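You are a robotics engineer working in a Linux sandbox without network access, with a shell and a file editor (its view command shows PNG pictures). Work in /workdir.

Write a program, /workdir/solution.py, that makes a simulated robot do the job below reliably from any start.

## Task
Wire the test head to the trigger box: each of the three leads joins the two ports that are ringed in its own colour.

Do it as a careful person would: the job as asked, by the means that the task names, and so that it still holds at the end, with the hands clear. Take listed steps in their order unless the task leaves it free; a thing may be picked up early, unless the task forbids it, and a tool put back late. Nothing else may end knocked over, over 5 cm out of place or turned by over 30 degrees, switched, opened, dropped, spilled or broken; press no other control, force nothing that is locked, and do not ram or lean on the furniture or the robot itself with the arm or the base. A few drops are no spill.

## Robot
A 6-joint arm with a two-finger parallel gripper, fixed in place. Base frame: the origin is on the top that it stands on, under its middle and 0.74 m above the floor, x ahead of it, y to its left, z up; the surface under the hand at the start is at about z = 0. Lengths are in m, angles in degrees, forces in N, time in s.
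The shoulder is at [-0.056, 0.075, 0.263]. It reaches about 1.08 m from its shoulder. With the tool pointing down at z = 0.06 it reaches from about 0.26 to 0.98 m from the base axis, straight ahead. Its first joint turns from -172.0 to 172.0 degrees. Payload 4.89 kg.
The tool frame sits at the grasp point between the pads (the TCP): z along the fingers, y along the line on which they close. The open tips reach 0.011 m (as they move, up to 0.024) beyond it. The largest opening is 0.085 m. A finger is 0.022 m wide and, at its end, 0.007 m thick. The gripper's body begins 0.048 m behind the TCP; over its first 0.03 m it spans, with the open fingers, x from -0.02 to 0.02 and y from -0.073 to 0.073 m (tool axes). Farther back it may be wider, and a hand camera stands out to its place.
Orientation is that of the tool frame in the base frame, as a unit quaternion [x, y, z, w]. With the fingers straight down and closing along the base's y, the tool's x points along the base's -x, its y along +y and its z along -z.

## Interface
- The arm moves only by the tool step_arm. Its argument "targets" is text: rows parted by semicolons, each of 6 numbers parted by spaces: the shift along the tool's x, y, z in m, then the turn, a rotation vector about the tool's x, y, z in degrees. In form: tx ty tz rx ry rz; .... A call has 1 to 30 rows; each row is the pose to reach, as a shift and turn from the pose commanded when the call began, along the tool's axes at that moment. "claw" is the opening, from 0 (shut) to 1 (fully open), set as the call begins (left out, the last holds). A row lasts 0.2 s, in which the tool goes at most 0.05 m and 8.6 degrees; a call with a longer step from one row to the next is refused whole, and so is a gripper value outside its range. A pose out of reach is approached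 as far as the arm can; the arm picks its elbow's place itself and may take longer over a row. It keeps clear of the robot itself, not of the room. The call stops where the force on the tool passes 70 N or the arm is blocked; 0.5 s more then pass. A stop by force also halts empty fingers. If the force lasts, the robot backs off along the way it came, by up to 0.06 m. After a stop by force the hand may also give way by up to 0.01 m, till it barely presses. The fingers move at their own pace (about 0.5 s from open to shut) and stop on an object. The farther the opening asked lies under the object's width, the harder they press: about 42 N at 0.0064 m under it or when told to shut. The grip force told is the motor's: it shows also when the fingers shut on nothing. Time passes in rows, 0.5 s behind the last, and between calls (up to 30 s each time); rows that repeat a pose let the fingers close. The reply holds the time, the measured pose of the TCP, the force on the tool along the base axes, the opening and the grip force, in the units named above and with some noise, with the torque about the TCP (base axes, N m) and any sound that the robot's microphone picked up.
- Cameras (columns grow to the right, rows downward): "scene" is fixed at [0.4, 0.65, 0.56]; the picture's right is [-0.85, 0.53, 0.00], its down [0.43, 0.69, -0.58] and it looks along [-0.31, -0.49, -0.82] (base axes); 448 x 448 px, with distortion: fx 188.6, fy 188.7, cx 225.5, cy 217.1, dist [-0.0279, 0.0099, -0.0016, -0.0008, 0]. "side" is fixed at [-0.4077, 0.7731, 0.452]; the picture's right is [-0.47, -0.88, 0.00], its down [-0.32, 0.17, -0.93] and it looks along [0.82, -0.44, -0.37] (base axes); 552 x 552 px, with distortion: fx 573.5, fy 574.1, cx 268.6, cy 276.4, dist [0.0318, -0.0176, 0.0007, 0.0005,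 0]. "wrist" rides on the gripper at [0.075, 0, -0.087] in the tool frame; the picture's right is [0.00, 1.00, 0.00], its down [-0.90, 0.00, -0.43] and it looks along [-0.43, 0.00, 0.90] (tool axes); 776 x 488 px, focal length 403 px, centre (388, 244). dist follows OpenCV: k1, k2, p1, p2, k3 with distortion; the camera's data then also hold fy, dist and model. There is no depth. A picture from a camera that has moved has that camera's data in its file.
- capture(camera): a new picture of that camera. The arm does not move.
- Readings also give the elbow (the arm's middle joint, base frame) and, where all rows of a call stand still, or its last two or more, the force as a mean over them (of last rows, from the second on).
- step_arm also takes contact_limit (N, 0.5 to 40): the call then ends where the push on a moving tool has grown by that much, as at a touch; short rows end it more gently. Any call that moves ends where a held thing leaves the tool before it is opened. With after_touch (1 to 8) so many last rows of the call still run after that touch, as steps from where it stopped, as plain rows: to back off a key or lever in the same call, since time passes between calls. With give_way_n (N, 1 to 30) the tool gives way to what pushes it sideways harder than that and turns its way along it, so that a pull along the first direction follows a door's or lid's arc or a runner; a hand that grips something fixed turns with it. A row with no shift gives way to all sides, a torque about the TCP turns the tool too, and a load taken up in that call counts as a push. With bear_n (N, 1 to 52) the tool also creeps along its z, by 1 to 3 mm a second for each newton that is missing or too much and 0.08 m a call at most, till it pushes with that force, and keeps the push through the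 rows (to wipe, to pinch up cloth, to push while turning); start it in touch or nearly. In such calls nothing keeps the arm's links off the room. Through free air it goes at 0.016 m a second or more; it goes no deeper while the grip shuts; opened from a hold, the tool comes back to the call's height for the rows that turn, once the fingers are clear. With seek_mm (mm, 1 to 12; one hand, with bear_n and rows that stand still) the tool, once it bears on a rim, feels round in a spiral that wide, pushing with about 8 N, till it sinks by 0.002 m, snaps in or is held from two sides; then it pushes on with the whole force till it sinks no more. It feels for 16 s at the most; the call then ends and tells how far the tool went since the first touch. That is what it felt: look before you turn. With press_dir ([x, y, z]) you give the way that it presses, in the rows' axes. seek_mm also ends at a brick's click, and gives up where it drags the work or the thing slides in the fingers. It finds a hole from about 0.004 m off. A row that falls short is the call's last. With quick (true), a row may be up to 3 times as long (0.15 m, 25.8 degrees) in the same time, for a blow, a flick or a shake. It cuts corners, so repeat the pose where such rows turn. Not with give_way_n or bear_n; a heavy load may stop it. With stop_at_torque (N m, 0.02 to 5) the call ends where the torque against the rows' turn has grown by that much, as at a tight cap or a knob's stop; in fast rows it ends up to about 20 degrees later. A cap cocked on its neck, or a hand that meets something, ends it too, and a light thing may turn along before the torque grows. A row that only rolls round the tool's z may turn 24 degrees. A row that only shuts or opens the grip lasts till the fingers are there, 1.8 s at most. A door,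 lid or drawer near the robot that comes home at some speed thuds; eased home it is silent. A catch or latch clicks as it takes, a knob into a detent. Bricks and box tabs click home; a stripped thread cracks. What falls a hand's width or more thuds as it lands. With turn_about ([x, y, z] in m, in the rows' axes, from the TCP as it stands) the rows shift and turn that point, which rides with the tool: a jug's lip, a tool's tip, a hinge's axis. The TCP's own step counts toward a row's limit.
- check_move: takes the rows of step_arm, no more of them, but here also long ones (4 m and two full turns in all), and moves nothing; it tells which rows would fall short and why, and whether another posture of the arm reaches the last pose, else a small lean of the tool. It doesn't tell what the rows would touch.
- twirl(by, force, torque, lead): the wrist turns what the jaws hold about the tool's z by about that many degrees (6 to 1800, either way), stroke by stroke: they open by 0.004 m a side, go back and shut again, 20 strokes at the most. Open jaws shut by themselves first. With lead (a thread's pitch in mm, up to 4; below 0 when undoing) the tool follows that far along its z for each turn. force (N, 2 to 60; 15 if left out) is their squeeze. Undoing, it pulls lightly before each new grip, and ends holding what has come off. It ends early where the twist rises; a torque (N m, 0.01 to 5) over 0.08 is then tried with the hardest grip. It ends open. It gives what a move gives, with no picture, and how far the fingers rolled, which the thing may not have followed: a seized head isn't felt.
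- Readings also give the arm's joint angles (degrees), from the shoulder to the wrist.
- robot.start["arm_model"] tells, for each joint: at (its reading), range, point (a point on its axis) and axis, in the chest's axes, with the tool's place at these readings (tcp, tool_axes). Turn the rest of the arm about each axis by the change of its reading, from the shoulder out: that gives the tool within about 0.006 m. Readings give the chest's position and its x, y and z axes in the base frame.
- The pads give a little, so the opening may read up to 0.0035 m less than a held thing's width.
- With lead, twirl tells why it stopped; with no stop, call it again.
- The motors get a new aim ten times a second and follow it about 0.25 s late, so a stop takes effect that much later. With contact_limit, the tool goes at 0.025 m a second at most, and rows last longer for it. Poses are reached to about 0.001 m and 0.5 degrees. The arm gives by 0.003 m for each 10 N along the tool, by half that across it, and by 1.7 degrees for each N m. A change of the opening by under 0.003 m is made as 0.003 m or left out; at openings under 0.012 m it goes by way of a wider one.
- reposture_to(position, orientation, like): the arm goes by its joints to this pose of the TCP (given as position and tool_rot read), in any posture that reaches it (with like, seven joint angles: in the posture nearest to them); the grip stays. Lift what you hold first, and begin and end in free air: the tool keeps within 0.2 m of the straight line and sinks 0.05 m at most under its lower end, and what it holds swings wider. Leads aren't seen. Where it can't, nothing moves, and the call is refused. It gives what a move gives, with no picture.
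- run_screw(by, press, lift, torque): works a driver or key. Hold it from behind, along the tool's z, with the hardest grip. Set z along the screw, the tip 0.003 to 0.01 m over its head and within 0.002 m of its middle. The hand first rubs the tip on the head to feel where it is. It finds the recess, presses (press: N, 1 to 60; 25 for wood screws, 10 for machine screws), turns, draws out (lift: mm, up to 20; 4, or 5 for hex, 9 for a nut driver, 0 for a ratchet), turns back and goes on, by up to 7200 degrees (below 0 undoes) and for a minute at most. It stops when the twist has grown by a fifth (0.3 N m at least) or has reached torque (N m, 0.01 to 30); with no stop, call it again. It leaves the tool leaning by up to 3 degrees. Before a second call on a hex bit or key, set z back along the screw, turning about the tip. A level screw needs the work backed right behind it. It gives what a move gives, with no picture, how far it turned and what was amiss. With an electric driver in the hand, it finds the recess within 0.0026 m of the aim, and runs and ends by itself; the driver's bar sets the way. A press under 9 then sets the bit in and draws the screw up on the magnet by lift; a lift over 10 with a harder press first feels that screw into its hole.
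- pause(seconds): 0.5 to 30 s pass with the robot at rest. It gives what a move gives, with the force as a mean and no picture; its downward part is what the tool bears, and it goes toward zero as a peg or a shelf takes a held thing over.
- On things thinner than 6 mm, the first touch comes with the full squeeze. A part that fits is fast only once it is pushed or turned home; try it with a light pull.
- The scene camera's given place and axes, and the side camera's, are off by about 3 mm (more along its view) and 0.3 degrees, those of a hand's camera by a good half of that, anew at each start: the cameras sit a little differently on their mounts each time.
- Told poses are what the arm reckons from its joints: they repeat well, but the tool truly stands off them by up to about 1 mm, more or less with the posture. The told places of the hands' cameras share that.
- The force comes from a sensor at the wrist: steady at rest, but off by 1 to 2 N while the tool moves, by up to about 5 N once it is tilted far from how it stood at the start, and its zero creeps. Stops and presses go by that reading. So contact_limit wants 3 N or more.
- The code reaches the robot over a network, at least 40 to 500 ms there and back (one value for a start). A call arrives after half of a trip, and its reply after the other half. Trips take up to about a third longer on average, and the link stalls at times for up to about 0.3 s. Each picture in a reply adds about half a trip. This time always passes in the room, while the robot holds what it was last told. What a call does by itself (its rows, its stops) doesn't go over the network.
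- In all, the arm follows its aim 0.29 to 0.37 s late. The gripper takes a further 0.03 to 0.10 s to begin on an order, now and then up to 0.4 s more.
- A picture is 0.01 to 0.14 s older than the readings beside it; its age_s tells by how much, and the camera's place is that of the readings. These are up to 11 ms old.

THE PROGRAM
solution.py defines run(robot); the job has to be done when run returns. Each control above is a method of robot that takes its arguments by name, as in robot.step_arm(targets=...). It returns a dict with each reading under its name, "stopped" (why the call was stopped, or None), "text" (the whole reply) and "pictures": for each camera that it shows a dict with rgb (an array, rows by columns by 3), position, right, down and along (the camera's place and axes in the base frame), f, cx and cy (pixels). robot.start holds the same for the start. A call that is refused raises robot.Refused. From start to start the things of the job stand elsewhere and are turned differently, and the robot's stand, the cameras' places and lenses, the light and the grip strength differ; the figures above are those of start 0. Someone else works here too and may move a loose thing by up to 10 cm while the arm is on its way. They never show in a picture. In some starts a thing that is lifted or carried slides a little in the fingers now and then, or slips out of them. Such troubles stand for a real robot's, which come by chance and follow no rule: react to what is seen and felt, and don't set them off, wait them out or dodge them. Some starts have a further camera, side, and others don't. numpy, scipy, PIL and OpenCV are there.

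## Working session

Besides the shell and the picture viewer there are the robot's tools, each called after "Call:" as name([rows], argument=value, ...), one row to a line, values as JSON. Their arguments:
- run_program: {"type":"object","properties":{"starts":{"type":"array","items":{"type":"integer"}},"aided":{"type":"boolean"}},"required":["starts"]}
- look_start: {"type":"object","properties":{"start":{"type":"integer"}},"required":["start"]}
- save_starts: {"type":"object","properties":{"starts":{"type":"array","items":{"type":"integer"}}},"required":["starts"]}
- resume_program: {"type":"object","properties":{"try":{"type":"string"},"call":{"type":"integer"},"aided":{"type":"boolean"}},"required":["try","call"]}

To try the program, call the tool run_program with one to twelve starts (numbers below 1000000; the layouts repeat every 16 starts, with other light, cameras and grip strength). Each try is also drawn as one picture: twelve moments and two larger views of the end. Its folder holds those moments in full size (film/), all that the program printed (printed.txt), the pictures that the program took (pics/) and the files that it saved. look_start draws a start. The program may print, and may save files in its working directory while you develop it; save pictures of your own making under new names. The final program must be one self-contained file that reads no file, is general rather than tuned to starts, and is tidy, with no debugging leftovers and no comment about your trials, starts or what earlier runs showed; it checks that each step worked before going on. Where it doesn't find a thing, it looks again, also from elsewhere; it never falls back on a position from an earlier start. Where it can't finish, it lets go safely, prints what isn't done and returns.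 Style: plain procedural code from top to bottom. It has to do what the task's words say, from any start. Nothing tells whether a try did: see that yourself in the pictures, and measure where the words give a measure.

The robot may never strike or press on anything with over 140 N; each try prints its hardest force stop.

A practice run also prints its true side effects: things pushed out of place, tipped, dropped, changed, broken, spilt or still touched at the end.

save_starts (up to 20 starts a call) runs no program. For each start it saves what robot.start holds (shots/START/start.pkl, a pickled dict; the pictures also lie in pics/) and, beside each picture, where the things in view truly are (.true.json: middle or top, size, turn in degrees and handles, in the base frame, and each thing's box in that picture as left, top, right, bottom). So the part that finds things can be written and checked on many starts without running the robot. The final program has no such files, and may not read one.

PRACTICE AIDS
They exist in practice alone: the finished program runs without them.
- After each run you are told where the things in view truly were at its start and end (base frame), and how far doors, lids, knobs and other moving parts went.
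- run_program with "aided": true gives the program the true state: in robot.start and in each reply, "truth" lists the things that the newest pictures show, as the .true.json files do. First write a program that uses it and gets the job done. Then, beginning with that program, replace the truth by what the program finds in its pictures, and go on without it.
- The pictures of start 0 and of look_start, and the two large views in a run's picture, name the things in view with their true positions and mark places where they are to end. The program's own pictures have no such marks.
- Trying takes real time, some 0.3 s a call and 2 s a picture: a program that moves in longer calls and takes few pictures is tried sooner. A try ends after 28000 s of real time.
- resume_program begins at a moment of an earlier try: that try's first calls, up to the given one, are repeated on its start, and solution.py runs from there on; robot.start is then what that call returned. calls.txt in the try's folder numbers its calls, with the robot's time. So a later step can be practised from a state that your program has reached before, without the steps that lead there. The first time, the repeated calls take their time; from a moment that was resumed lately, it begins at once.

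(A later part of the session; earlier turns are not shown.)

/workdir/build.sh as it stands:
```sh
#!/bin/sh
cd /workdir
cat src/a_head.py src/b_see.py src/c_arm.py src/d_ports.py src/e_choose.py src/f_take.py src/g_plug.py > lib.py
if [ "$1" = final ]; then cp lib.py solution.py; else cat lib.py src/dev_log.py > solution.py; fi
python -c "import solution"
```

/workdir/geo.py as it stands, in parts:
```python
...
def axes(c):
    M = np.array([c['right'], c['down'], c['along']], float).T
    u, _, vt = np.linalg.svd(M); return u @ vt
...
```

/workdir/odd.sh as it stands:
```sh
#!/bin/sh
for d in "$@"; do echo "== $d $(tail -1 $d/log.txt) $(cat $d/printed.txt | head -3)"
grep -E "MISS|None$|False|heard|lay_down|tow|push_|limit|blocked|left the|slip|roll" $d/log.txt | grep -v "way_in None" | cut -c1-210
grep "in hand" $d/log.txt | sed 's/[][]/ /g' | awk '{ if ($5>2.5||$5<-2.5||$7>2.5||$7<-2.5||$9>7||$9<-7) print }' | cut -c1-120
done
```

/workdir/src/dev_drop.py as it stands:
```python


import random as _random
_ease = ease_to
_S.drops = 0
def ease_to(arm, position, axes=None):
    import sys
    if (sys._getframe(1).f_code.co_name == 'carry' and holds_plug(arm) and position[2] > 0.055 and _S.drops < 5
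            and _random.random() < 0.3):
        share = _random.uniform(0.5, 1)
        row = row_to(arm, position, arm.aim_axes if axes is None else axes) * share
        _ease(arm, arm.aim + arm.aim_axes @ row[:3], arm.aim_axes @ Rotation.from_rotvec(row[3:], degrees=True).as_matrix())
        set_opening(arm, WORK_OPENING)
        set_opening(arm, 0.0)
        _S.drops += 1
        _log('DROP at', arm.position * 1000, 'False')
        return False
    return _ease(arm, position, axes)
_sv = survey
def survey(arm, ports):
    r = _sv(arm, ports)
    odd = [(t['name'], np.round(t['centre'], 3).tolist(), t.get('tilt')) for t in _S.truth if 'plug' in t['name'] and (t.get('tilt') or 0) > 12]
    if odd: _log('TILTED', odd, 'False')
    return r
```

```bash
cd /workdir && ./odd.sh runs/033_* | grep -v "carry False" | cut -c1-190
```

```text
== runs/033_start273 #327 t=525 end 
#31 t=43 TILTED [('red plug', [0.903, -0.335, 0.008], 90), ('red plug', [0.5, -0.344, 0.008], 90), ('green plug', [0.738, -0.305, 0.008], 87), ('green plug', [0.425, -0.326, 0.008], 90), ('y
#61 t=92 TILTED [('red plug', [0.815, -0.433, 0.049], 92), ('red plug', [0.5, -0.344, 0.008], 90), ('green plug', [0.738, -0.305, 0.008], 87), ('green plug', [0.425, -0.326, 0.008], 90), ('y
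#96 t=145 TILTED [('red plug', [0.815, -0.433, 0.049], 92), ('red plug', [0.515, -0.432, 0.05], 91), ('green plug', [0.745, -0.317, 0.008], 88), ('green plug', [0.424, -0.327, 0.008], 90), (
#129 t=202 TILTED [('red plug', [0.815, -0.433, 0.049], 92), ('red plug', [0.515, -0.432, 0.05], 91), ('green plug', [0.895, -0.434, 0.05], 91), ('green plug', [0.466, -0.322, 0.008], 90), (
#145 t=232 DROP at [ 555.1 -355.9   98.8] False
#150 t=238 TILTED [('red plug', [0.815, -0.433, 0.049], 92), ('red plug', [0.516, -0.432, 0.05], 91), ('green plug', [0.895, -0.434, 0.05], 91), ('green plug', [0.538, -0.367, 0.008], 87), (
#177 t=282 TILTED [('red plug', [0.815, -0.433, 0.05], 92), ('red plug', [0.516, -0.432, 0.05], 91), ('green plug', [0.895, -0.434, 0.05], 91), ('green plug', [0.535, -0.366, 0.008], 87), ('
#196 t=316 DROP at [ 624.3 -388.2   80.2] False
#201 t=323 TILTED [('red plug', [0.815, -0.433, 0.05], 91), ('red plug', [0.514, -0.432, 0.049], 92), ('green plug', [0.895, -0.434, 0.05], 91), ('green plug', [0.605, -0.394, 0.011], 79), (
#218 t=350 DROP at [ 622.7 -379.7   71. ] False
#223 t=357 TILTED [('red plug', [0.815, -0.433, 0.05], 91), ('red plug', [0.514, -0.432, 0.049], 92), ('green plug', [0.895, -0.434, 0.05], 91), ('green plug', [0.608, -0.391, 0.011], 80), (
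#252 t=406 TILTED [('red plug', [0.816, -0.432, 0.05], 90), ('red plug', [0.514, -0.432, 0.049], 92), ('green plug', [0.895, -0.434, 0.05], 91), ('green plug', [0.605, -0.388, 0.009], 83), (
#268 t=430 DROP at [ 604.  -373.8   60.5] False
#273 t=437 TILTED [('red plug', [0.816, -0.432, 0.05], 90), ('red plug', [0.514, -0.432, 0.049], 92), ('green plug', [0.895, -0.434, 0.05], 91), ('green plug', [0.598, -0.386, 0.009], 83), (
#289 t=460 DROP at [ 598.2 -373.5   58.1] False
#294 t=467 TILTED [('red plug', [0.816, -0.432, 0.05], 90), ('red plug', [0.514, -0.432, 0.049], 92), ('green plug', [0.895, -0.434, 0.05], 91), ('green plug', [0.595, -0.385, 0.009], 83), (
#319 t=513 TILTED [('red plug', [0.816, -0.432, 0.05], 90), ('red plug', [0.514, -0.432, 0.049], 92), ('green plug', [0.895, -0.434, 0.05], 91), ('green plug', [0.624, -0.395, 0.05], 87), ('
#326 t=522 TILTED [('red plug', [0.816, -0.432, 0.05], 90), ('red plug', [0.514, -0.432, 0.049], 92), ('green plug', [0.895, -0.434, 0.05], 91), ('green plug', [0.625, -0.434, 0.051], 88), (
== runs/033_start274 #315 t=448 end 
#32 t=37 TILTED [('red plug', [0.293, 0.693, 0.008], 90), ('red plug', [0.314, 0.284, 0.008], 90), ('green plug', [0.347, 0.633, 0.008], 90), ('green plug', [0.348, 0.317, 0.008], 90), ('yel
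#47 t=57 DROP at [378.1 673.9  57.5] False
#52 t=63 TILTED [('red plug', [0.293, 0.693, 0.008], 90), ('red plug', [0.314, 0.284, 0.008], 90), ('green plug', [0.347, 0.633, 0.008], 90), ('green plug', [0.348, 0.317, 0.008], 90), ('yel
#68 t=87 DROP at [383.4 634.   70.1] False
#73 t=92 TILTED [('red plug', [0.293, 0.693, 0.008], 90), ('red plug', [0.314, 0.284, 0.008], 90), ('green plug', [0.348, 0.634, 0.008], 90), ('green plug', [0.348, 0.317, 0.008], 90), ('yel
#88 t=113 DROP at [379.4 634.   69.3] False
#93 t=119 TILTED [('red plug', [0.293, 0.693, 0.008], 90), ('red plug', [0.314, 0.284, 0.008], 90), ('green plug', [0.34, 0.635, 0.008], 90), ('green plug', [0.348, 0.317, 0.008], 90), ('yel
#120 t=158 TILTED [('red plug', [0.293, 0.693, 0.008], 90), ('red plug', [0.314, 0.284, 0.008], 90), ('green plug', [0.341, 0.634, 0.008], 90), ('green plug', [0.348, 0.317, 0.008], 90), ('y
#123 t=161 gap_at green0 None
#123 t=161 gap_at red0 None
#123 t=161 gap_at yellow0 None
#126 t=164 gap_at green1 None
#126 t=164 gap_at red1 None
#129 t=168 TILTED [('red plug', [0.293, 0.693, 0.008], 90), ('red plug', [0.314, 0.284, 0.008], 90), ('green plug', [0.341, 0.634, 0.008], 90), ('green plug', [0.348, 0.317, 0.008], 90), ('y
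#158 t=216 TILTED [('red plug', [0.293, 0.693, 0.008], 90), ('red plug', [0.314, 0.284, 0.008], 90), ('green plug', [0.339, 0.621, 0.008], 90), ('green plug', [0.434, 0.475, 0.05], 91), ('ye
#184 t=256 TILTED [('red plug', [0.293, 0.694, 0.008], 90), ('red plug', [0.432, 0.365, 0.05], 91), ('green plug', [0.339, 0.621, 0.008], 90), ('green plug', [0.434, 0.475, 0.05], 91), ('yel
#200 t=280 DROP at [343.1 678.5  69. ] False
#205 t=286 TILTED [('red plug', [0.341, 0.681, 0.008], 90), ('red plug', [0.432, 0.365, 0.049], 91), ('green plug', [0.339, 0.621, 0.008], 90), ('green plug', [0.434, 0.475, 0.05], 91), ('ye
#232 t=325 TILTED [('red plug', [0.433, 0.665, 0.049], 92), ('red plug', [0.432, 0.365, 0.049], 92), ('green plug', [0.339, 0.62, 0.008], 90), ('green plug', [0.434, 0.475, 0.05], 91), ('yel
#263 t=372 TILTED [('red plug', [0.432, 0.667, 0.049], 92), ('red plug', [0.432, 0.365, 0.049], 92), ('green plug', [0.339, 0.62, 0.008], 90), ('green plug', [0.434, 0.475, 0.05], 91), ('yel
#279 t=399 DROP at [384.  734.   99.6] False
#284 t=404 TILTED [('red plug', [0.432, 0.666, 0.049], 92), ('red plug', [0.432, 0.365, 0.049], 92), ('green plug', [0.395, 0.719, 0.008], 90), ('green plug', [0.434, 0.475, 0.05], 91), ('ye
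#307 t=438 TILTED [('red plug', [0.432, 0.666, 0.049], 92), ('red plug', [0.432, 0.365, 0.049], 92), ('green plug', [0.393, 0.746, 0.051], 91), ('green plug', [0.434, 0.475, 0.05], 91), ('ye
#314 t=445 TILTED [('red plug', [0.432, 0.666, 0.049], 92), ('red plug', [0.432, 0.365, 0.049], 92), ('green plug', [0.434, 0.745, 0.049], 92), ('green plug', [0.434, 0.475, 0.05], 91), ('ye
== runs/033_start276 #326 t=534 end 
#27 t=34 TILTED [('red plug', [0.364, 0.712, 0.008], 90), ('red plug', [0.324, 0.31, 0.008], 87), ('green plug', [0.32, 0.537, 0.008], 90), ('green plug', [0.257, 0.228, 0.008], 90), ('yello
#53 t=77 TILTED [('red plug', [0.432, 0.615, 0.049], 92), ('red plug', [0.324, 0.31, 0.008], 88), ('green plug', [0.32, 0.537, 0.008], 90), ('green plug', [0.257, 0.228, 0.008], 90), ('yello
#69 t=103 DROP at [380.2 314.3  68.8] False
#74 t=110 TILTED [('red plug', [0.432, 0.615, 0.049], 92), ('red plug', [0.386, 0.312, 0.008], 90), ('green plug', [0.32, 0.537, 0.008], 90), ('green plug', [0.257, 0.228, 0.008], 90), ('yel
#96 t=143 push_neighbour_off True
#104 t=155 DROP at [385.  314.   74.1] False
#109 t=162 TILTED [('red plug', [0.432, 0.615, 0.049], 92), ('red plug', [0.389, 0.317, 0.008], 90), ('green plug', [0.32, 0.537, 0.008], 90), ('green plug', [0.257, 0.228, 0.008], 90), ('ye
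#130 t=195 push_neighbour_off True
#137 t=205 DROP at [380.  316.3  57.9] False
#142 t=212 TILTED [('red plug', [0.432, 0.615, 0.049], 92), ('red plug', [0.383, 0.316, 0.008], 89), ('green plug', [0.32, 0.537, 0.008], 90), ('green plug', [0.257, 0.228, 0.008], 90), ('ye
#158 t=241 DROP at [365.2 645.3  98.4] False
#163 t=247 TILTED [('red plug', [0.432, 0.615, 0.049], 92), ('red plug', [0.383, 0.317, 0.008], 90), ('green plug', [0.378, 0.65, 0.01], 79), ('green plug', [0.258, 0.234, 0.008], 90), ('yel
#179 t=273 DROP at [386.4 687.9  69.3] False
#184 t=279 TILTED [('red plug', [0.432, 0.615, 0.049], 93), ('red plug', [0.383, 0.317, 0.008], 90), ('green plug', [0.392, 0.686, 0.008], 90), ('green plug', [0.253, 0.253, 0.008], 90), ('y
#211 t=321 TILTED [('red plug', [0.432, 0.615, 0.049], 93), ('red plug', [0.383, 0.317, 0.008], 90), ('green plug', [0.434, 0.695, 0.049], 92), ('green plug', [0.249, 0.266, 0.008], 90), ('y
#239 t=370 TILTED [('red plug', [0.432, 0.615, 0.049], 93), ('red plug', [0.401, 0.361, 0.009], 84), ('green plug', [0.434, 0.695, 0.049], 92), ('green plug', [0.243, 0.292, 0.008], 90), ('y
#265 t=418 TILTED [('red plug', [0.432, 0.615, 0.049], 93), ('red plug', [0.387, 0.412, 0.009], 83), ('green plug', [0.434, 0.695, 0.049], 92), ('green plug', [0.243, 0.292, 0.008], 90), ('y
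#293 t=470 TILTED [('red plug', [0.432, 0.615, 0.049], 93), ('red plug', [0.432, 0.315, 0.05], 89), ('green plug', [0.434, 0.695, 0.049], 92), ('green plug', [0.243, 0.292, 0.008], 90), ('ye
#318 t=524 TILTED [('red plug', [0.432, 0.615, 0.049], 93), ('red plug', [0.432, 0.315, 0.05], 90), ('green plug', [0.434, 0.695, 0.05], 91), ('green plug', [0.396, 0.425, 0.051], 90), ('yel
#325 t=532 TILTED [('red plug', [0.432, 0.615, 0.049], 93), ('red plug', [0.432, 0.315, 0.05], 90), ('green plug', [0.434, 0.695, 0.05], 91), ('green plug', [0.434, 0.425, 0.049], 92), ('yel
#282 t=448 in hand  -4.4 -0.   3.   pitch -4.3 match 0.98 pic 50 open (0.016, 22.0) expected  | err   3.7 -0.1 -1.7  yaw
== runs/033_start279 #399 t=554 end 
#27 t=29 TILTED [('red plug', [0.369, 0.658, 0.008], 90), ('red plug', [0.363, 0.248, 0.008], 90), ('green plug', [0.294, 0.612, 0.008], 89), ('green plug', [0.373, 0.304, 0.008], 90), ('yel
#43 t=52 DROP at [351.6 632.6  68.2] False
#48 t=58 TILTED [('red plug', [0.369, 0.658, 0.008], 90), ('red plug', [0.363, 0.248, 0.008], 90), ('green plug', [0.371, 0.61, 0.008], 90), ('green plug', [0.372, 0.304, 0.008], 90), ('yell
#64 t=80 DROP at [378.9 631.4  68.3] False
#69 t=86 TILTED [('red plug', [0.369, 0.658, 0.008], 90), ('red plug', [0.363, 0.248, 0.008], 90), ('green plug', [0.401, 0.582, 0.008], 90), ('green plug', [0.372, 0.304, 0.008], 90), ('yel
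#84 t=106 DROP at [377.7 583.4  57.7] False
#89 t=111 TILTED [('red plug', [0.369, 0.658, 0.008], 90), ('red plug', [0.363, 0.248, 0.008], 90), ('green plug', [0.388, 0.584, 0.008], 90), ('green plug', [0.372, 0.304, 0.008], 90), ('ye
#112 t=163 MISS [-1.8 -3.  -2.4] [ 0.8 -1.1  0.6] 5 [  0.   -0.  -61.4] [0. 0. 0.] {} [-0.8, -0.1, -1.0] 0.0292
#115 t=166 TILTED [('red plug', [0.369, 0.658, 0.008], 90), ('red plug', [0.363, 0.248, 0.008], 90), ('green plug', [0.401, 0.587, 0.008], 90), ('green plug', [0.375, 0.301, 0.008], 90), ('y
#131 t=187 DROP at [368.3 297.6  91. ] False
#136 t=193 TILTED [('red plug', [0.369, 0.658, 0.008], 90), ('red plug', [0.363, 0.248, 0.008], 90), ('green plug', [0.403, 0.587, 0.008], 90), ('green plug', [0.397, 0.267, 0.008], 88), ('y
#158 t=221 push_neighbour_off False
#158 t=221 take None
#163 t=226 TILTED [('red plug', [0.369, 0.658, 0.008], 90), ('red plug', [0.363, 0.248, 0.008], 90), ('green plug', [0.403, 0.587, 0.008], 90), ('green plug', [0.397, 0.267, 0.008], 89), ('y
#181 t=254 DROP at [379.4 322.  106.3] False
#186 t=259 TILTED [('red plug', [0.369, 0.658, 0.008], 90), ('red plug', [0.354, 0.247, 0.008], 90), ('green plug', [0.403, 0.587, 0.008], 90), ('green plug', [0.406, 0.274, 0.008], 90), ('y
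#213 t=297 TILTED [('red plug', [0.369, 0.658, 0.008], 90), ('red plug', [0.354, 0.247, 0.008], 90), ('green plug', [0.426, 0.592, 0.008], 90), ('green plug', [0.406, 0.274, 0.008], 90), ('y
#239 t=335 TILTED [('red plug', [0.432, 0.565, 0.049], 92), ('red plug', [0.354, 0.247, 0.008], 90), ('green plug', [0.426, 0.592, 0.008], 90), ('green plug', [0.406, 0.274, 0.008], 90), ('y
#267 t=372 TILTED [('red plug', [0.432, 0.565, 0.049], 92), ('red plug', [0.433, 0.265, 0.05], 91), ('green plug', [0.426, 0.592, 0.008], 90), ('green plug', [0.409, 0.26, 0.008], 90), ('yel
#270 t=376 take None
#274 t=380 TILTED [('red plug', [0.432, 0.565, 0.049], 92), ('red plug', [0.433, 0.265, 0.05], 91), ('green plug', [0.426, 0.592, 0.008], 90), ('green plug', [0.409, 0.26, 0.008], 90), ('yel
#277 t=383 take None
#281 t=388 TILTED [('red plug', [0.432, 0.565, 0.049], 92), ('red plug', [0.433, 0.265, 0.05], 91), ('green plug', [0.426, 0.592, 0.008], 90), ('green plug', [0.409, 0.26, 0.008], 90), ('yel
#294 t=407 tow None
#301 t=414 TILTED [('red plug', [0.432, 0.565, 0.049], 92), ('red plug', [0.433, 0.265, 0.05], 91), ('green plug', [0.367, 0.605, 0.008], 90), ('green plug', [0.429, 0.248, 0.008], 90), ('ye
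#304 t=417 take None
#311 t=423 TILTED [('red plug', [0.432, 0.565, 0.049], 92), ('red plug', [0.433, 0.265, 0.05], 91), ('green plug', [0.367, 0.605, 0.008], 90), ('green plug', [0.429, 0.248, 0.008], 90), ('ye
#314 t=427 take None
#318 t=431 TILTED [('red plug', [0.432, 0.565, 0.049], 92), ('red plug', [0.433, 0.265, 0.05], 91), ('green plug', [0.367, 0.605, 0.008], 90), ('green plug', [0.429, 0.248, 0.008], 90), ('ye
#331 t=452 tow None
#338 t=459 TILTED [('red plug', [0.432, 0.565, 0.049], 92), ('red plug', [0.433, 0.265, 0.05], 91), ('green plug', [0.4, 0.631, 0.008], 90), ('green plug', [0.367, 0.228, 0.008], 90), ('yell
#366 t=498 TILTED [('red plug', [0.432, 0.565, 0.049], 92), ('red plug', [0.433, 0.265, 0.05], 91), ('green plug', [0.434, 0.645, 0.05], 91), ('green plug', [0.373, 0.223, 0.008], 90), ('yel
#391 t=545 TILTED [('red plug', [0.432, 0.565, 0.049], 92), ('red plug', [0.433, 0.265, 0.05], 90), ('green plug', [0.434, 0.644, 0.05], 91), ('green plug', [0.394, 0.376, 0.05], 90), ('yell
#398 t=552 TILTED [('red plug', [0.432, 0.565, 0.049], 92), ('red plug', [0.433, 0.265, 0.05], 91), ('green plug', [0.434, 0.644, 0.05], 91), ('green plug', [0.434, 0.375, 0.049], 92), ('yel
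== runs/033_start280 #303 t=454 end 
#28 t=37 TILTED [('red plug', [0.691, -0.307, 0.008], 90), ('red plug', [0.292, -0.402, 0.008], 90), ('green plug', [0.659, -0.406, 0.008], 90), ('green plug', [0.344, -0.375, 0.008], 90), (
#55 t=77 TILTED [('red plug', [0.691, -0.307, 0.008], 90), ('red plug', [0.292, -0.402, 0.008], 90), ('green plug', [0.659, -0.406, 0.008], 90), ('green plug', [0.344, -0.375, 0.008], 90), (
#82 t=119 TILTED [('red plug', [0.691, -0.307, 0.008], 90), ('red plug', [0.292, -0.402, 0.008], 90), ('green plug', [0.695, -0.434, 0.05], 90), ('green plug', [0.345, -0.375, 0.008], 90), (
#98 t=142 DROP at [ 346.  -368.5   74.6] False
#103 t=148 TILTED [('red plug', [0.691, -0.307, 0.008], 90), ('red plug', [0.292, -0.402, 0.008], 90), ('green plug', [0.695, -0.434, 0.05], 90), ('green plug', [0.343, -0.38, 0.008], 90), (
#121 t=178 DROP at [ 404.1 -379.8  105. ] False
#126 t=183 TILTED [('red plug', [0.691, -0.307, 0.008], 90), ('red plug', [0.292, -0.402, 0.008], 90), ('green plug', [0.695, -0.434, 0.05], 91), ('green plug', [0.391, -0.395, 0.012], 76), 
#141 t=206 DROP at [ 290.6 -377.3   56.6] False
#146 t=212 TILTED [('red plug', [0.691, -0.307, 0.008], 90), ('red plug', [0.293, -0.386, 0.008], 90), ('green plug', [0.695, -0.434, 0.05], 91), ('green plug', [0.391, -0.395, 0.012], 76), 
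#161 t=233 DROP at [ 291.3 -377.4   65. ] False
#166 t=240 TILTED [('red plug', [0.691, -0.307, 0.008], 90), ('red plug', [0.29, -0.387, 0.008], 90), ('green plug', [0.695, -0.434, 0.05], 91), ('green plug', [0.391, -0.395, 0.012], 76), (
#192 t=278 TILTED [('red plug', [0.691, -0.307, 0.008], 90), ('red plug', [0.315, -0.432, 0.05], 91), ('green plug', [0.695, -0.434, 0.05], 91), ('green plug', [0.391, -0.395, 0.012], 76), (
#221 t=329 TILTED [('red plug', [0.691, -0.307, 0.008], 90), ('red plug', [0.315, -0.432, 0.05], 91), ('green plug', [0.695, -0.434, 0.05], 91), ('green plug', [0.425, -0.433, 0.05], 89), ('
#237 t=353 DROP at [ 563.4 -382.9   69.5] False
#242 t=359 TILTED [('red plug', [0.691, -0.307, 0.008], 90), ('red plug', [0.315, -0.432, 0.05], 91), ('green plug', [0.695, -0.434, 0.05], 91), ('green plug', [0.425, -0.433, 0.05], 89), ('
#269 t=399 TILTED [('red plug', [0.691, -0.307, 0.008], 90), ('red plug', [0.315, -0.432, 0.05], 91), ('green plug', [0.695, -0.434, 0.05], 91), ('green plug', [0.425, -0.433, 0.05], 89), ('
#295 t=444 TILTED [('red plug', [0.614, -0.392, 0.052], 94), ('red plug', [0.315, -0.432, 0.05], 91), ('green plug', [0.696, -0.434, 0.05], 90), ('green plug', [0.425, -0.433, 0.05], 90), ('
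#302 t=452 TILTED [('red plug', [0.615, -0.433, 0.049], 92), ('red plug', [0.315, -0.432, 0.05], 91), ('green plug', [0.696, -0.434, 0.05], 90), ('green plug', [0.425, -0.433, 0.05], 90), ('
== runs/033_start282 #305 t=400 end 
#34 t=33 TILTED [('red plug', [0.369, 0.776, 0.008], 90), ('red plug', [0.308, 0.37, 0.008], 90), ('green plug', [0.373, 0.713, 0.008], 90), ('green plug', [0.394, 0.398, 0.008], 90), ('yell
#61 t=72 TILTED [('red plug', [0.369, 0.776, 0.008], 90), ('red plug', [0.308, 0.37, 0.008], 90), ('green plug', [0.373, 0.713, 0.008], 90), ('green plug', [0.394, 0.398, 0.008], 90), ('yell
#90 t=117 TILTED [('red plug', [0.369, 0.776, 0.008], 90), ('red plug', [0.308, 0.37, 0.008], 90), ('green plug', [0.372, 0.714, 0.008], 90), ('green plug', [0.434, 0.475, 0.049], 92), ('yel
#105 t=134 DROP at [302.7 372.1  53.7] False
#110 t=139 TILTED [('red plug', [0.369, 0.776, 0.008], 90), ('red plug', [0.31, 0.37, 0.008], 90), ('green plug', [0.372, 0.714, 0.008], 90), ('green plug', [0.434, 0.475, 0.049], 92), ('yel
#125 t=157 DROP at [304.9 371.3  66.8] False
#130 t=162 TILTED [('red plug', [0.369, 0.776, 0.008], 90), ('red plug', [0.313, 0.369, 0.008], 90), ('green plug', [0.372, 0.714, 0.008], 90), ('green plug', [0.434, 0.475, 0.049], 92), ('y
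#145 t=180 DROP at [308.7 370.2  53.5] False
#150 t=185 TILTED [('red plug', [0.369, 0.776, 0.008], 90), ('red plug', [0.313, 0.369, 0.008], 90), ('green plug', [0.372, 0.714, 0.008], 90), ('green plug', [0.434, 0.475, 0.049], 92), ('y
#178 t=221 TILTED [('red plug', [0.369, 0.776, 0.008], 90), ('red plug', [0.313, 0.369, 0.008], 90), ('green plug', [0.434, 0.745, 0.049], 93), ('green plug', [0.434, 0.475, 0.049], 92), ('y
#205 t=257 TILTED [('red plug', [0.369, 0.776, 0.008], 90), ('red plug', [0.313, 0.369, 0.008], 90), ('green plug', [0.434, 0.745, 0.049], 92), ('green plug', [0.434, 0.475, 0.049], 91), ('y
#221 t=280 DROP at [378.9 699.9  98. ] False
#226 t=285 TILTED [('red plug', [0.394, 0.701, 0.009], 85), ('red plug', [0.313, 0.369, 0.008], 90), ('green plug', [0.434, 0.745, 0.049], 92), ('green plug', [0.434, 0.475, 0.049], 91), ('y
#243 t=308 DROP at [375.6 670.2  70.4] False
#248 t=313 TILTED [('red plug', [0.384, 0.646, 0.008], 90), ('red plug', [0.313, 0.369, 0.008], 90), ('green plug', [0.434, 0.745, 0.049], 93), ('green plug', [0.434, 0.475, 0.05], 91), ('ye
#275 t=352 TILTED [('red plug', [0.432, 0.665, 0.05], 91), ('red plug', [0.313, 0.369, 0.008], 90), ('green plug', [0.434, 0.745, 0.049], 92), ('green plug', [0.434, 0.475, 0.05], 91), ('yel
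#297 t=391 TILTED [('red plug', [0.432, 0.665, 0.05], 91), ('red plug', [0.394, 0.365, 0.049], 90), ('green plug', [0.434, 0.745, 0.049], 92), ('green plug', [0.434, 0.475, 0.05], 91), ('yel
#304 t=398 TILTED [('red plug', [0.432, 0.665, 0.05], 91), ('red plug', [0.432, 0.365, 0.05], 91), ('green plug', [0.434, 0.745, 0.049], 92), ('green plug', [0.434, 0.475, 0.05], 91), ('yell
== runs/033_start284 #309 t=395 end 
#32 t=34 TILTED [('red plug', [0.907, -0.316, 0.008], 90), ('red plug', [0.499, -0.353, 0.008], 90), ('green plug', [0.77, -0.354, 0.008], 90), ('green plug', [0.471, -0.245, 0.008], 90), ('
#48 t=58 DROP at [ 839.8 -367.5   67.9] False
#53 t=63 TILTED [('red plug', [0.848, -0.372, 0.008], 90), ('red plug', [0.499, -0.353, 0.008], 90), ('green plug', [0.77, -0.354, 0.008], 90), ('green plug', [0.471, -0.245, 0.008], 90), ('
#68 t=82 DROP at [ 849.7 -366.8   68.4] False
#73 t=87 TILTED [('red plug', [0.85, -0.374, 0.008], 90), ('red plug', [0.499, -0.353, 0.008], 90), ('green plug', [0.77, -0.354, 0.008], 90), ('green plug', [0.471, -0.245, 0.008], 90), ('y
#88 t=106 DROP at [ 851.9 -370.1   60.9] False
#93 t=112 TILTED [('red plug', [0.851, -0.378, 0.008], 90), ('red plug', [0.499, -0.353, 0.008], 90), ('green plug', [0.77, -0.354, 0.008], 90), ('green plug', [0.471, -0.245, 0.008], 90), (
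#122 t=156 TILTED [('red plug', [0.851, -0.378, 0.008], 90), ('red plug', [0.499, -0.353, 0.008], 90), ('green plug', [0.77, -0.353, 0.008], 90), ('green plug', [0.625, -0.434, 0.049], 92), 
#150 t=193 TILTED [('red plug', [0.851, -0.378, 0.008], 90), ('red plug', [0.499, -0.353, 0.008], 90), ('green plug', [0.77, -0.353, 0.008], 90), ('green plug', [0.625, -0.434, 0.049], 92), 
#176 t=227 TILTED [('red plug', [0.851, -0.378, 0.008], 90), ('red plug', [0.515, -0.432, 0.049], 92), ('green plug', [0.77, -0.353, 0.008], 90), ('green plug', [0.625, -0.434, 0.049], 92), 
#191 t=246 DROP at [ 727.1 -265.5   67.3] False
#196 t=251 TILTED [('red plug', [0.851, -0.378, 0.008], 90), ('red plug', [0.515, -0.432, 0.049], 92), ('green plug', [0.77, -0.353, 0.008], 90), ('green plug', [0.625, -0.434, 0.049], 92), 
#223 t=289 TILTED [('red plug', [0.851, -0.378, 0.008], 90), ('red plug', [0.515, -0.432, 0.049], 92), ('green plug', [0.77, -0.353, 0.008], 90), ('green plug', [0.625, -0.434, 0.049], 92), 
#241 t=309 DROP at [ 775.8 -341.3   67.2] False
#246 t=314 TILTED [('red plug', [0.851, -0.378, 0.008], 90), ('red plug', [0.515, -0.432, 0.049], 92), ('green plug', [0.774, -0.349, 0.008], 90), ('green plug', [0.625, -0.434, 0.049], 92),
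#277 t=355 TILTED [('red plug', [0.854, -0.38, 0.008], 90), ('red plug', [0.515, -0.432, 0.049], 92), ('green plug', [0.895, -0.434, 0.049], 92), ('green plug', [0.625, -0.434, 0.05], 91), (
#301 t=386 TILTED [('red plug', [0.815, -0.393, 0.05], 90), ('red plug', [0.515, -0.432, 0.049], 92), ('green plug', [0.895, -0.434, 0.05], 91), ('green plug', [0.625, -0.434, 0.05], 91), ('
#308 t=393 TILTED [('red plug', [0.815, -0.433, 0.05], 91), ('red plug', [0.515, -0.432, 0.049], 92), ('green plug', [0.895, -0.434, 0.05], 91), ('green plug', [0.625, -0.434, 0.05], 91), ('
== runs/033_start285 #237 t=333 end 
#28 t=28 TILTED [('red plug', [0.405, 0.71, 0.008], 90), ('red plug', [0.304, 0.313, 0.008], 90), ('green plug', [0.377, 0.576, 0.008], 90), ('green plug', [0.38, 0.26, 0.008], 90), ('yellow
#43 t=48 DROP at [380.3 710.5  61.8] False
#48 t=54 TILTED [('red plug', [0.387, 0.71, 0.008], 90), ('red plug', [0.304, 0.313, 0.008], 90), ('green plug', [0.377, 0.576, 0.008], 90), ('green plug', [0.38, 0.26, 0.008], 90), ('yellow
#74 t=95 TILTED [('red plug', [0.432, 0.615, 0.05], 91), ('red plug', [0.304, 0.313, 0.008], 90), ('green plug', [0.377, 0.576, 0.008], 90), ('green plug', [0.38, 0.26, 0.008], 90), ('yellow
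#103 t=140 TILTED [('red plug', [0.432, 0.615, 0.05], 91), ('red plug', [0.308, 0.336, 0.008], 90), ('green plug', [0.434, 0.695, 0.049], 92), ('green plug', [0.367, 0.27, 0.008], 86), ('yel
#131 t=187 TILTED [('red plug', [0.432, 0.615, 0.05], 91), ('red plug', [0.309, 0.336, 0.008], 90), ('green plug', [0.434, 0.695, 0.05], 91), ('green plug', [0.434, 0.425, 0.05], 89), ('yell
#149 t=212 DROP at [379.6 316.6  71.9] False
#154 t=218 TILTED [('red plug', [0.432, 0.615, 0.05], 91), ('red plug', [0.384, 0.319, 0.008], 90), ('green plug', [0.434, 0.695, 0.05], 91), ('green plug', [0.434, 0.425, 0.05], 89), ('yell
#180 t=251 TILTED [('red plug', [0.432, 0.615, 0.05], 91), ('red plug', [0.432, 0.315, 0.049], 92), ('green plug', [0.434, 0.695, 0.05], 91), ('green plug', [0.434, 0.425, 0.05], 89), ('yell
#206 t=293 TILTED [('red plug', [0.432, 0.615, 0.05], 91), ('red plug', [0.432, 0.315, 0.049], 92), ('green plug', [0.434, 0.695, 0.05], 91), ('green plug', [0.434, 0.425, 0.05], 89), ('yell
#229 t=324 TILTED [('red plug', [0.432, 0.615, 0.05], 91), ('red plug', [0.432, 0.315, 0.049], 92), ('green plug', [0.434, 0.695, 0.05], 91), ('green plug', [0.434, 0.425, 0.05], 89), ('yell
#236 t=331 TILTED [('red plug', [0.432, 0.615, 0.05], 91), ('red plug', [0.432, 0.315, 0.049], 92), ('green plug', [0.434, 0.695, 0.05], 91), ('green plug', [0.434, 0.425, 0.05], 89), ('yell
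```

```bash
cd /workdir && grep -c "DROP at" runs/033_*/log.txt | cut -d: -f2 | paste -sd+ | bc; sed -i '/^_sv = survey/,$d' src/dev_drop.py && ./build.sh final && wc -l solution.py && (python -m pyflakes solution.py 2>&1 | head -3); awk 'length>105{print FILENAME": "FNR": "length}' solution.py; python - <<'EOF'
import ast, re
src=open('/workdir/solution.py').read(); tree=ast.parse(src)
names=[]
for n in tree.body:
    if isinstance(n, ast.FunctionDef): names.append(n.name)
    elif isinstance(n, ast.Assign):
        for t in n.targets: names += [e.id for e in ast.walk(t) if isinstance(e, ast.Name)]
print('unused:', [n for n in names if len(re.findall(r'\b'+n+r'\b', src))<2])
for f in ast.walk(tree):
    if isinstance(f, ast.FunctionDef):
        loads={e.id for e in ast.walk(f) if isinstance(e, ast.Name) and isinstance(e.ctx, ast.Load)}
        stores={e.id for e in ast.walk(f) if isinstance(e, ast.Name) and isinstance(e.ctx, ast.Store)}|{a.arg for a in f.args.args}
        u=[s for s in stores-loads if s!='_']
        if u: print(f.name,u)
print(re.findall(r'.*(?:open\(|truth|pickle|debug|print\().*', src))
EOF
sed -n '/^def send/,/^def move/p;/^def let_go/,/^def rise/p;/^def plan_grip/,/^def find_again/p;/^def check_grip/,/^def carry/p;/^def short_of_seat/,/^def gap_at/p' solution.py
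```

```text
1174 solution.py
python3.13: No module named pyflakes
unused: ['run']
["        print(f'Stopped, since a move was refused: {refusal}')", "        print('Not done: the six ports were not found, and no lead is plugged in.')", "            print(f'Not done: the {port.colour} lead is not home in the {UNITS[port.side]}.')"]
def send(arm, rows, **options):
    """Run the rows, and reckon on from where the hand then stands. False if it didn't arrive."""
    finished = run_rows(arm, rows, **options)
    miss = row_to(arm, arm.position, arm.axes)
    arm.aim, arm.aim_axes = arm.position, arm.axes
    return finished and np.linalg.norm(miss[:3]) < 0.01 and np.linalg.norm(miss[3:]) < 5


def move(arm, position, axes=None, speed=0.2, **options):
def let_go(arm):
    set_opening(arm, WORK_OPENING)


def rise(arm, height=TRAVEL_HEIGHT):
def plan_grip(arm, plug, setback, port, ports):
    """A grip that leaves the hand room at the plug and reaches the port; None if there is none.

    lean: of the hand against the plug; offset: the plug's middle in the tool's axes.
    """
    grips = []
    for lean in (0, 10, 20, 30, -10, -20, -30):
        grip = SimpleNamespace(colour=plug.colour, lean=lean, setback=setback, depth=DEEP_GRIP)
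        position, axes = grasp_pose(plug, grip, grip.depth)
        grip.offset = (plug.middle - position) @ axes
        grip.room = min(clearance(position, axes, ports), 0.006)
        grips.append(grip)
    for spare_tilt, grip in itertools.product((-10, 0), sorted(grips, key=lambda g: -g.room)):
        grasp = grasp_pose(plug, grip, grip.depth)
        presses = [pose_before(port, grip, -0.015, tilt) for tilt in (0, spare_tilt)]
        if grip.room > -0.003 and can_reach(arm, drawn_back(*grasp, TRAVEL_HEIGHT), grasp, *presses):
            return grip
    return None


def find_again(view, plug):
def check_grip(arm, grip, port):
    """Look at the held plug and note any slide in the fingers. False if it must be taken anew."""
    if not holds_plug(arm):
        return False
    view, expected = look(arm), held_plug(arm, grip)
    hide_ring(view, port)
    seen = fit_plug(view, expected, (0.006, 0.001, 0.003, 0.5, 6))
    slide, tilt = seen.middle - expected.middle, seen.pitch - expected.pitch
    if plug_match(view, seen) < 0.75 or np.linalg.norm(slide) > 0.008 or abs(tilt) > 15:
        return False
    # Distance from the camera and tilt are seen less well: only what exceeds the doubt counts.
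    sight = unit(expected.middle - view.eye)
    grip.offset = grip.offset + (slide - sight * np.clip(slide @ sight, -0.002, 0.002)) @ arm.axes
    grip.lean -= tilt - np.clip(tilt, -2, 2)
    return True


# ---------------------------------------------------------------- plugging in

def carry(arm, grip, port, ports, place):
def short_of_seat(arm, grip, port):
    """How far the held plug has still to go, if it hasn't slid in the fingers."""
    return before(port, held_plug(arm, grip).middle)[0] - SEAT


def has_room(port, grip, tilt=0.0):
    """Whether the hand, tilted by that much, stays off the housing with the plug in its seat."""
    return clearance(*pose_before(port, grip, 0.0, tilt), [port]) > -0.004


def enter_port(arm, grip, port):
    """Put the held plug's nose into the port, feeling for it if it meets the rim."""
    move(arm, *pose_before(port, grip, -0.003), speed=0.012, contact_limit=TOUCH_FORCE)
    if LOOSE_GAP < short_of_seat(arm, grip, port) < NOSE_LENGTH + 0.006:
        way = [float(value) for value in direction(port.facing) @ arm.aim_axes]
        send(arm, [np.zeros(6)] * 2, bear_n=SEEK_FORCE, seek_mm=SEEK_RADIUS * 1000, press_dir=way)
    off_line = np.hypot(*before(port, held_plug(arm, grip).middle)[1:])
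    return holds_plug(arm) and short_of_seat(arm, grip, port) < LOOSE_GAP and off_line < SEEK_RADIUS


def nudge(arm, position, axes):
    """Command a pose close by, which the arm needn't reach if it bears on something."""
    row = row_to(arm, position, axes)
    run_rows(arm, [row / 2, row, row])


def press_home(arm, grip, port):
    """Press on the held plug, harder step by step; tilt it if it jams. True once it snaps in."""
    ahead = direction(port.facing)
    nose = held_plug(arm, grip).middle + (BODY_LENGTH + NOSE_LENGTH) / 2 * ahead

    def is_over():
        return 'snap' in arm.heard or short_of_seat(arm, grip, port) < -0.006

    for tilt in PRESS_TILTS:
        farthest, axes = pose_before(port, grip, -0.013, tilt)
        if is_over() or not (has_room(port, grip, tilt) and can_reach(arm, (farthest, axes))):
            continue
        nudge(arm, nose + axes @ arm.axes.T @ (arm.position - nose), axes)
        for step in PRESS_STEPS:
            nudge(arm, arm.aim + step * ahead, axes)
            if is_over() or np.linalg.norm(arm.reply['wrist_force']) > PRESS_FORCE:
                break
        strain = (arm.aim - arm.position) @ ahead
        nudge(arm, arm.aim - strain * ahead, axes)
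    return 'snap' in arm.heard


def gap_at(view, port):bash: bc: command not found
```

```bash
cd /workdir && cat runs/033_*/log.txt | grep -c "DROP at"; python - <<'EOF'
def sub(f, a, b):
    s=open(f).read(); assert s.count(a)==1, (f,a,s.count(a)); open(f,'w').write(s.replace(a,b))
sub('src/f_take.py', '''    lean: of the hand against the plug; offset: the plug's middle in the tool's axes.
''', '''    Grips come first with which the arm could still tilt the plug at the port.
    lean: of the hand against the plug; offset: the plug's middle in the tool's axes.
''')
sub('src/g_plug.py', '''    """Put the held plug's nose into the port, feeling for it if it meets the rim."""
''', '''    """Put the held plug's nose into the port, feeling for it if it meets the rim.

    False if it stays outside, or if the hand ends so far off line that the plug must be askew.
    """
''')
EOF
./build.sh final && cp -r src src_bak_final && cp solution.py solution_final_copy.txt && tail -22 solution.py && md5sum solution.py
```

```text
37
        else:
            check_unit(arm, ports, 0)
            check_unit(arm, ports, 1)
            just_checked = True


def run(robot):
    arm = start_arm(robot)
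    ports = None
    try:
        ports = find_ports(arm)
        if ports:
            wire_up(arm, ports)
    except robot.Refused as refusal:
        print(f'Stopped, since a move was refused: {refusal}')
        let_go(arm)
    rise(arm, 0.2)
    if not ports:
        print('Not done: the six ports were not found, and no lead is plugged in.')
    for port in ports or []:
        if not port.filled:
            print(f'Not done: the {port.colour} lead is not home in the {UNITS[port.side]}.')
9f9f9dde36f5734e25bb7c1da4dc85d5  solution.py
```

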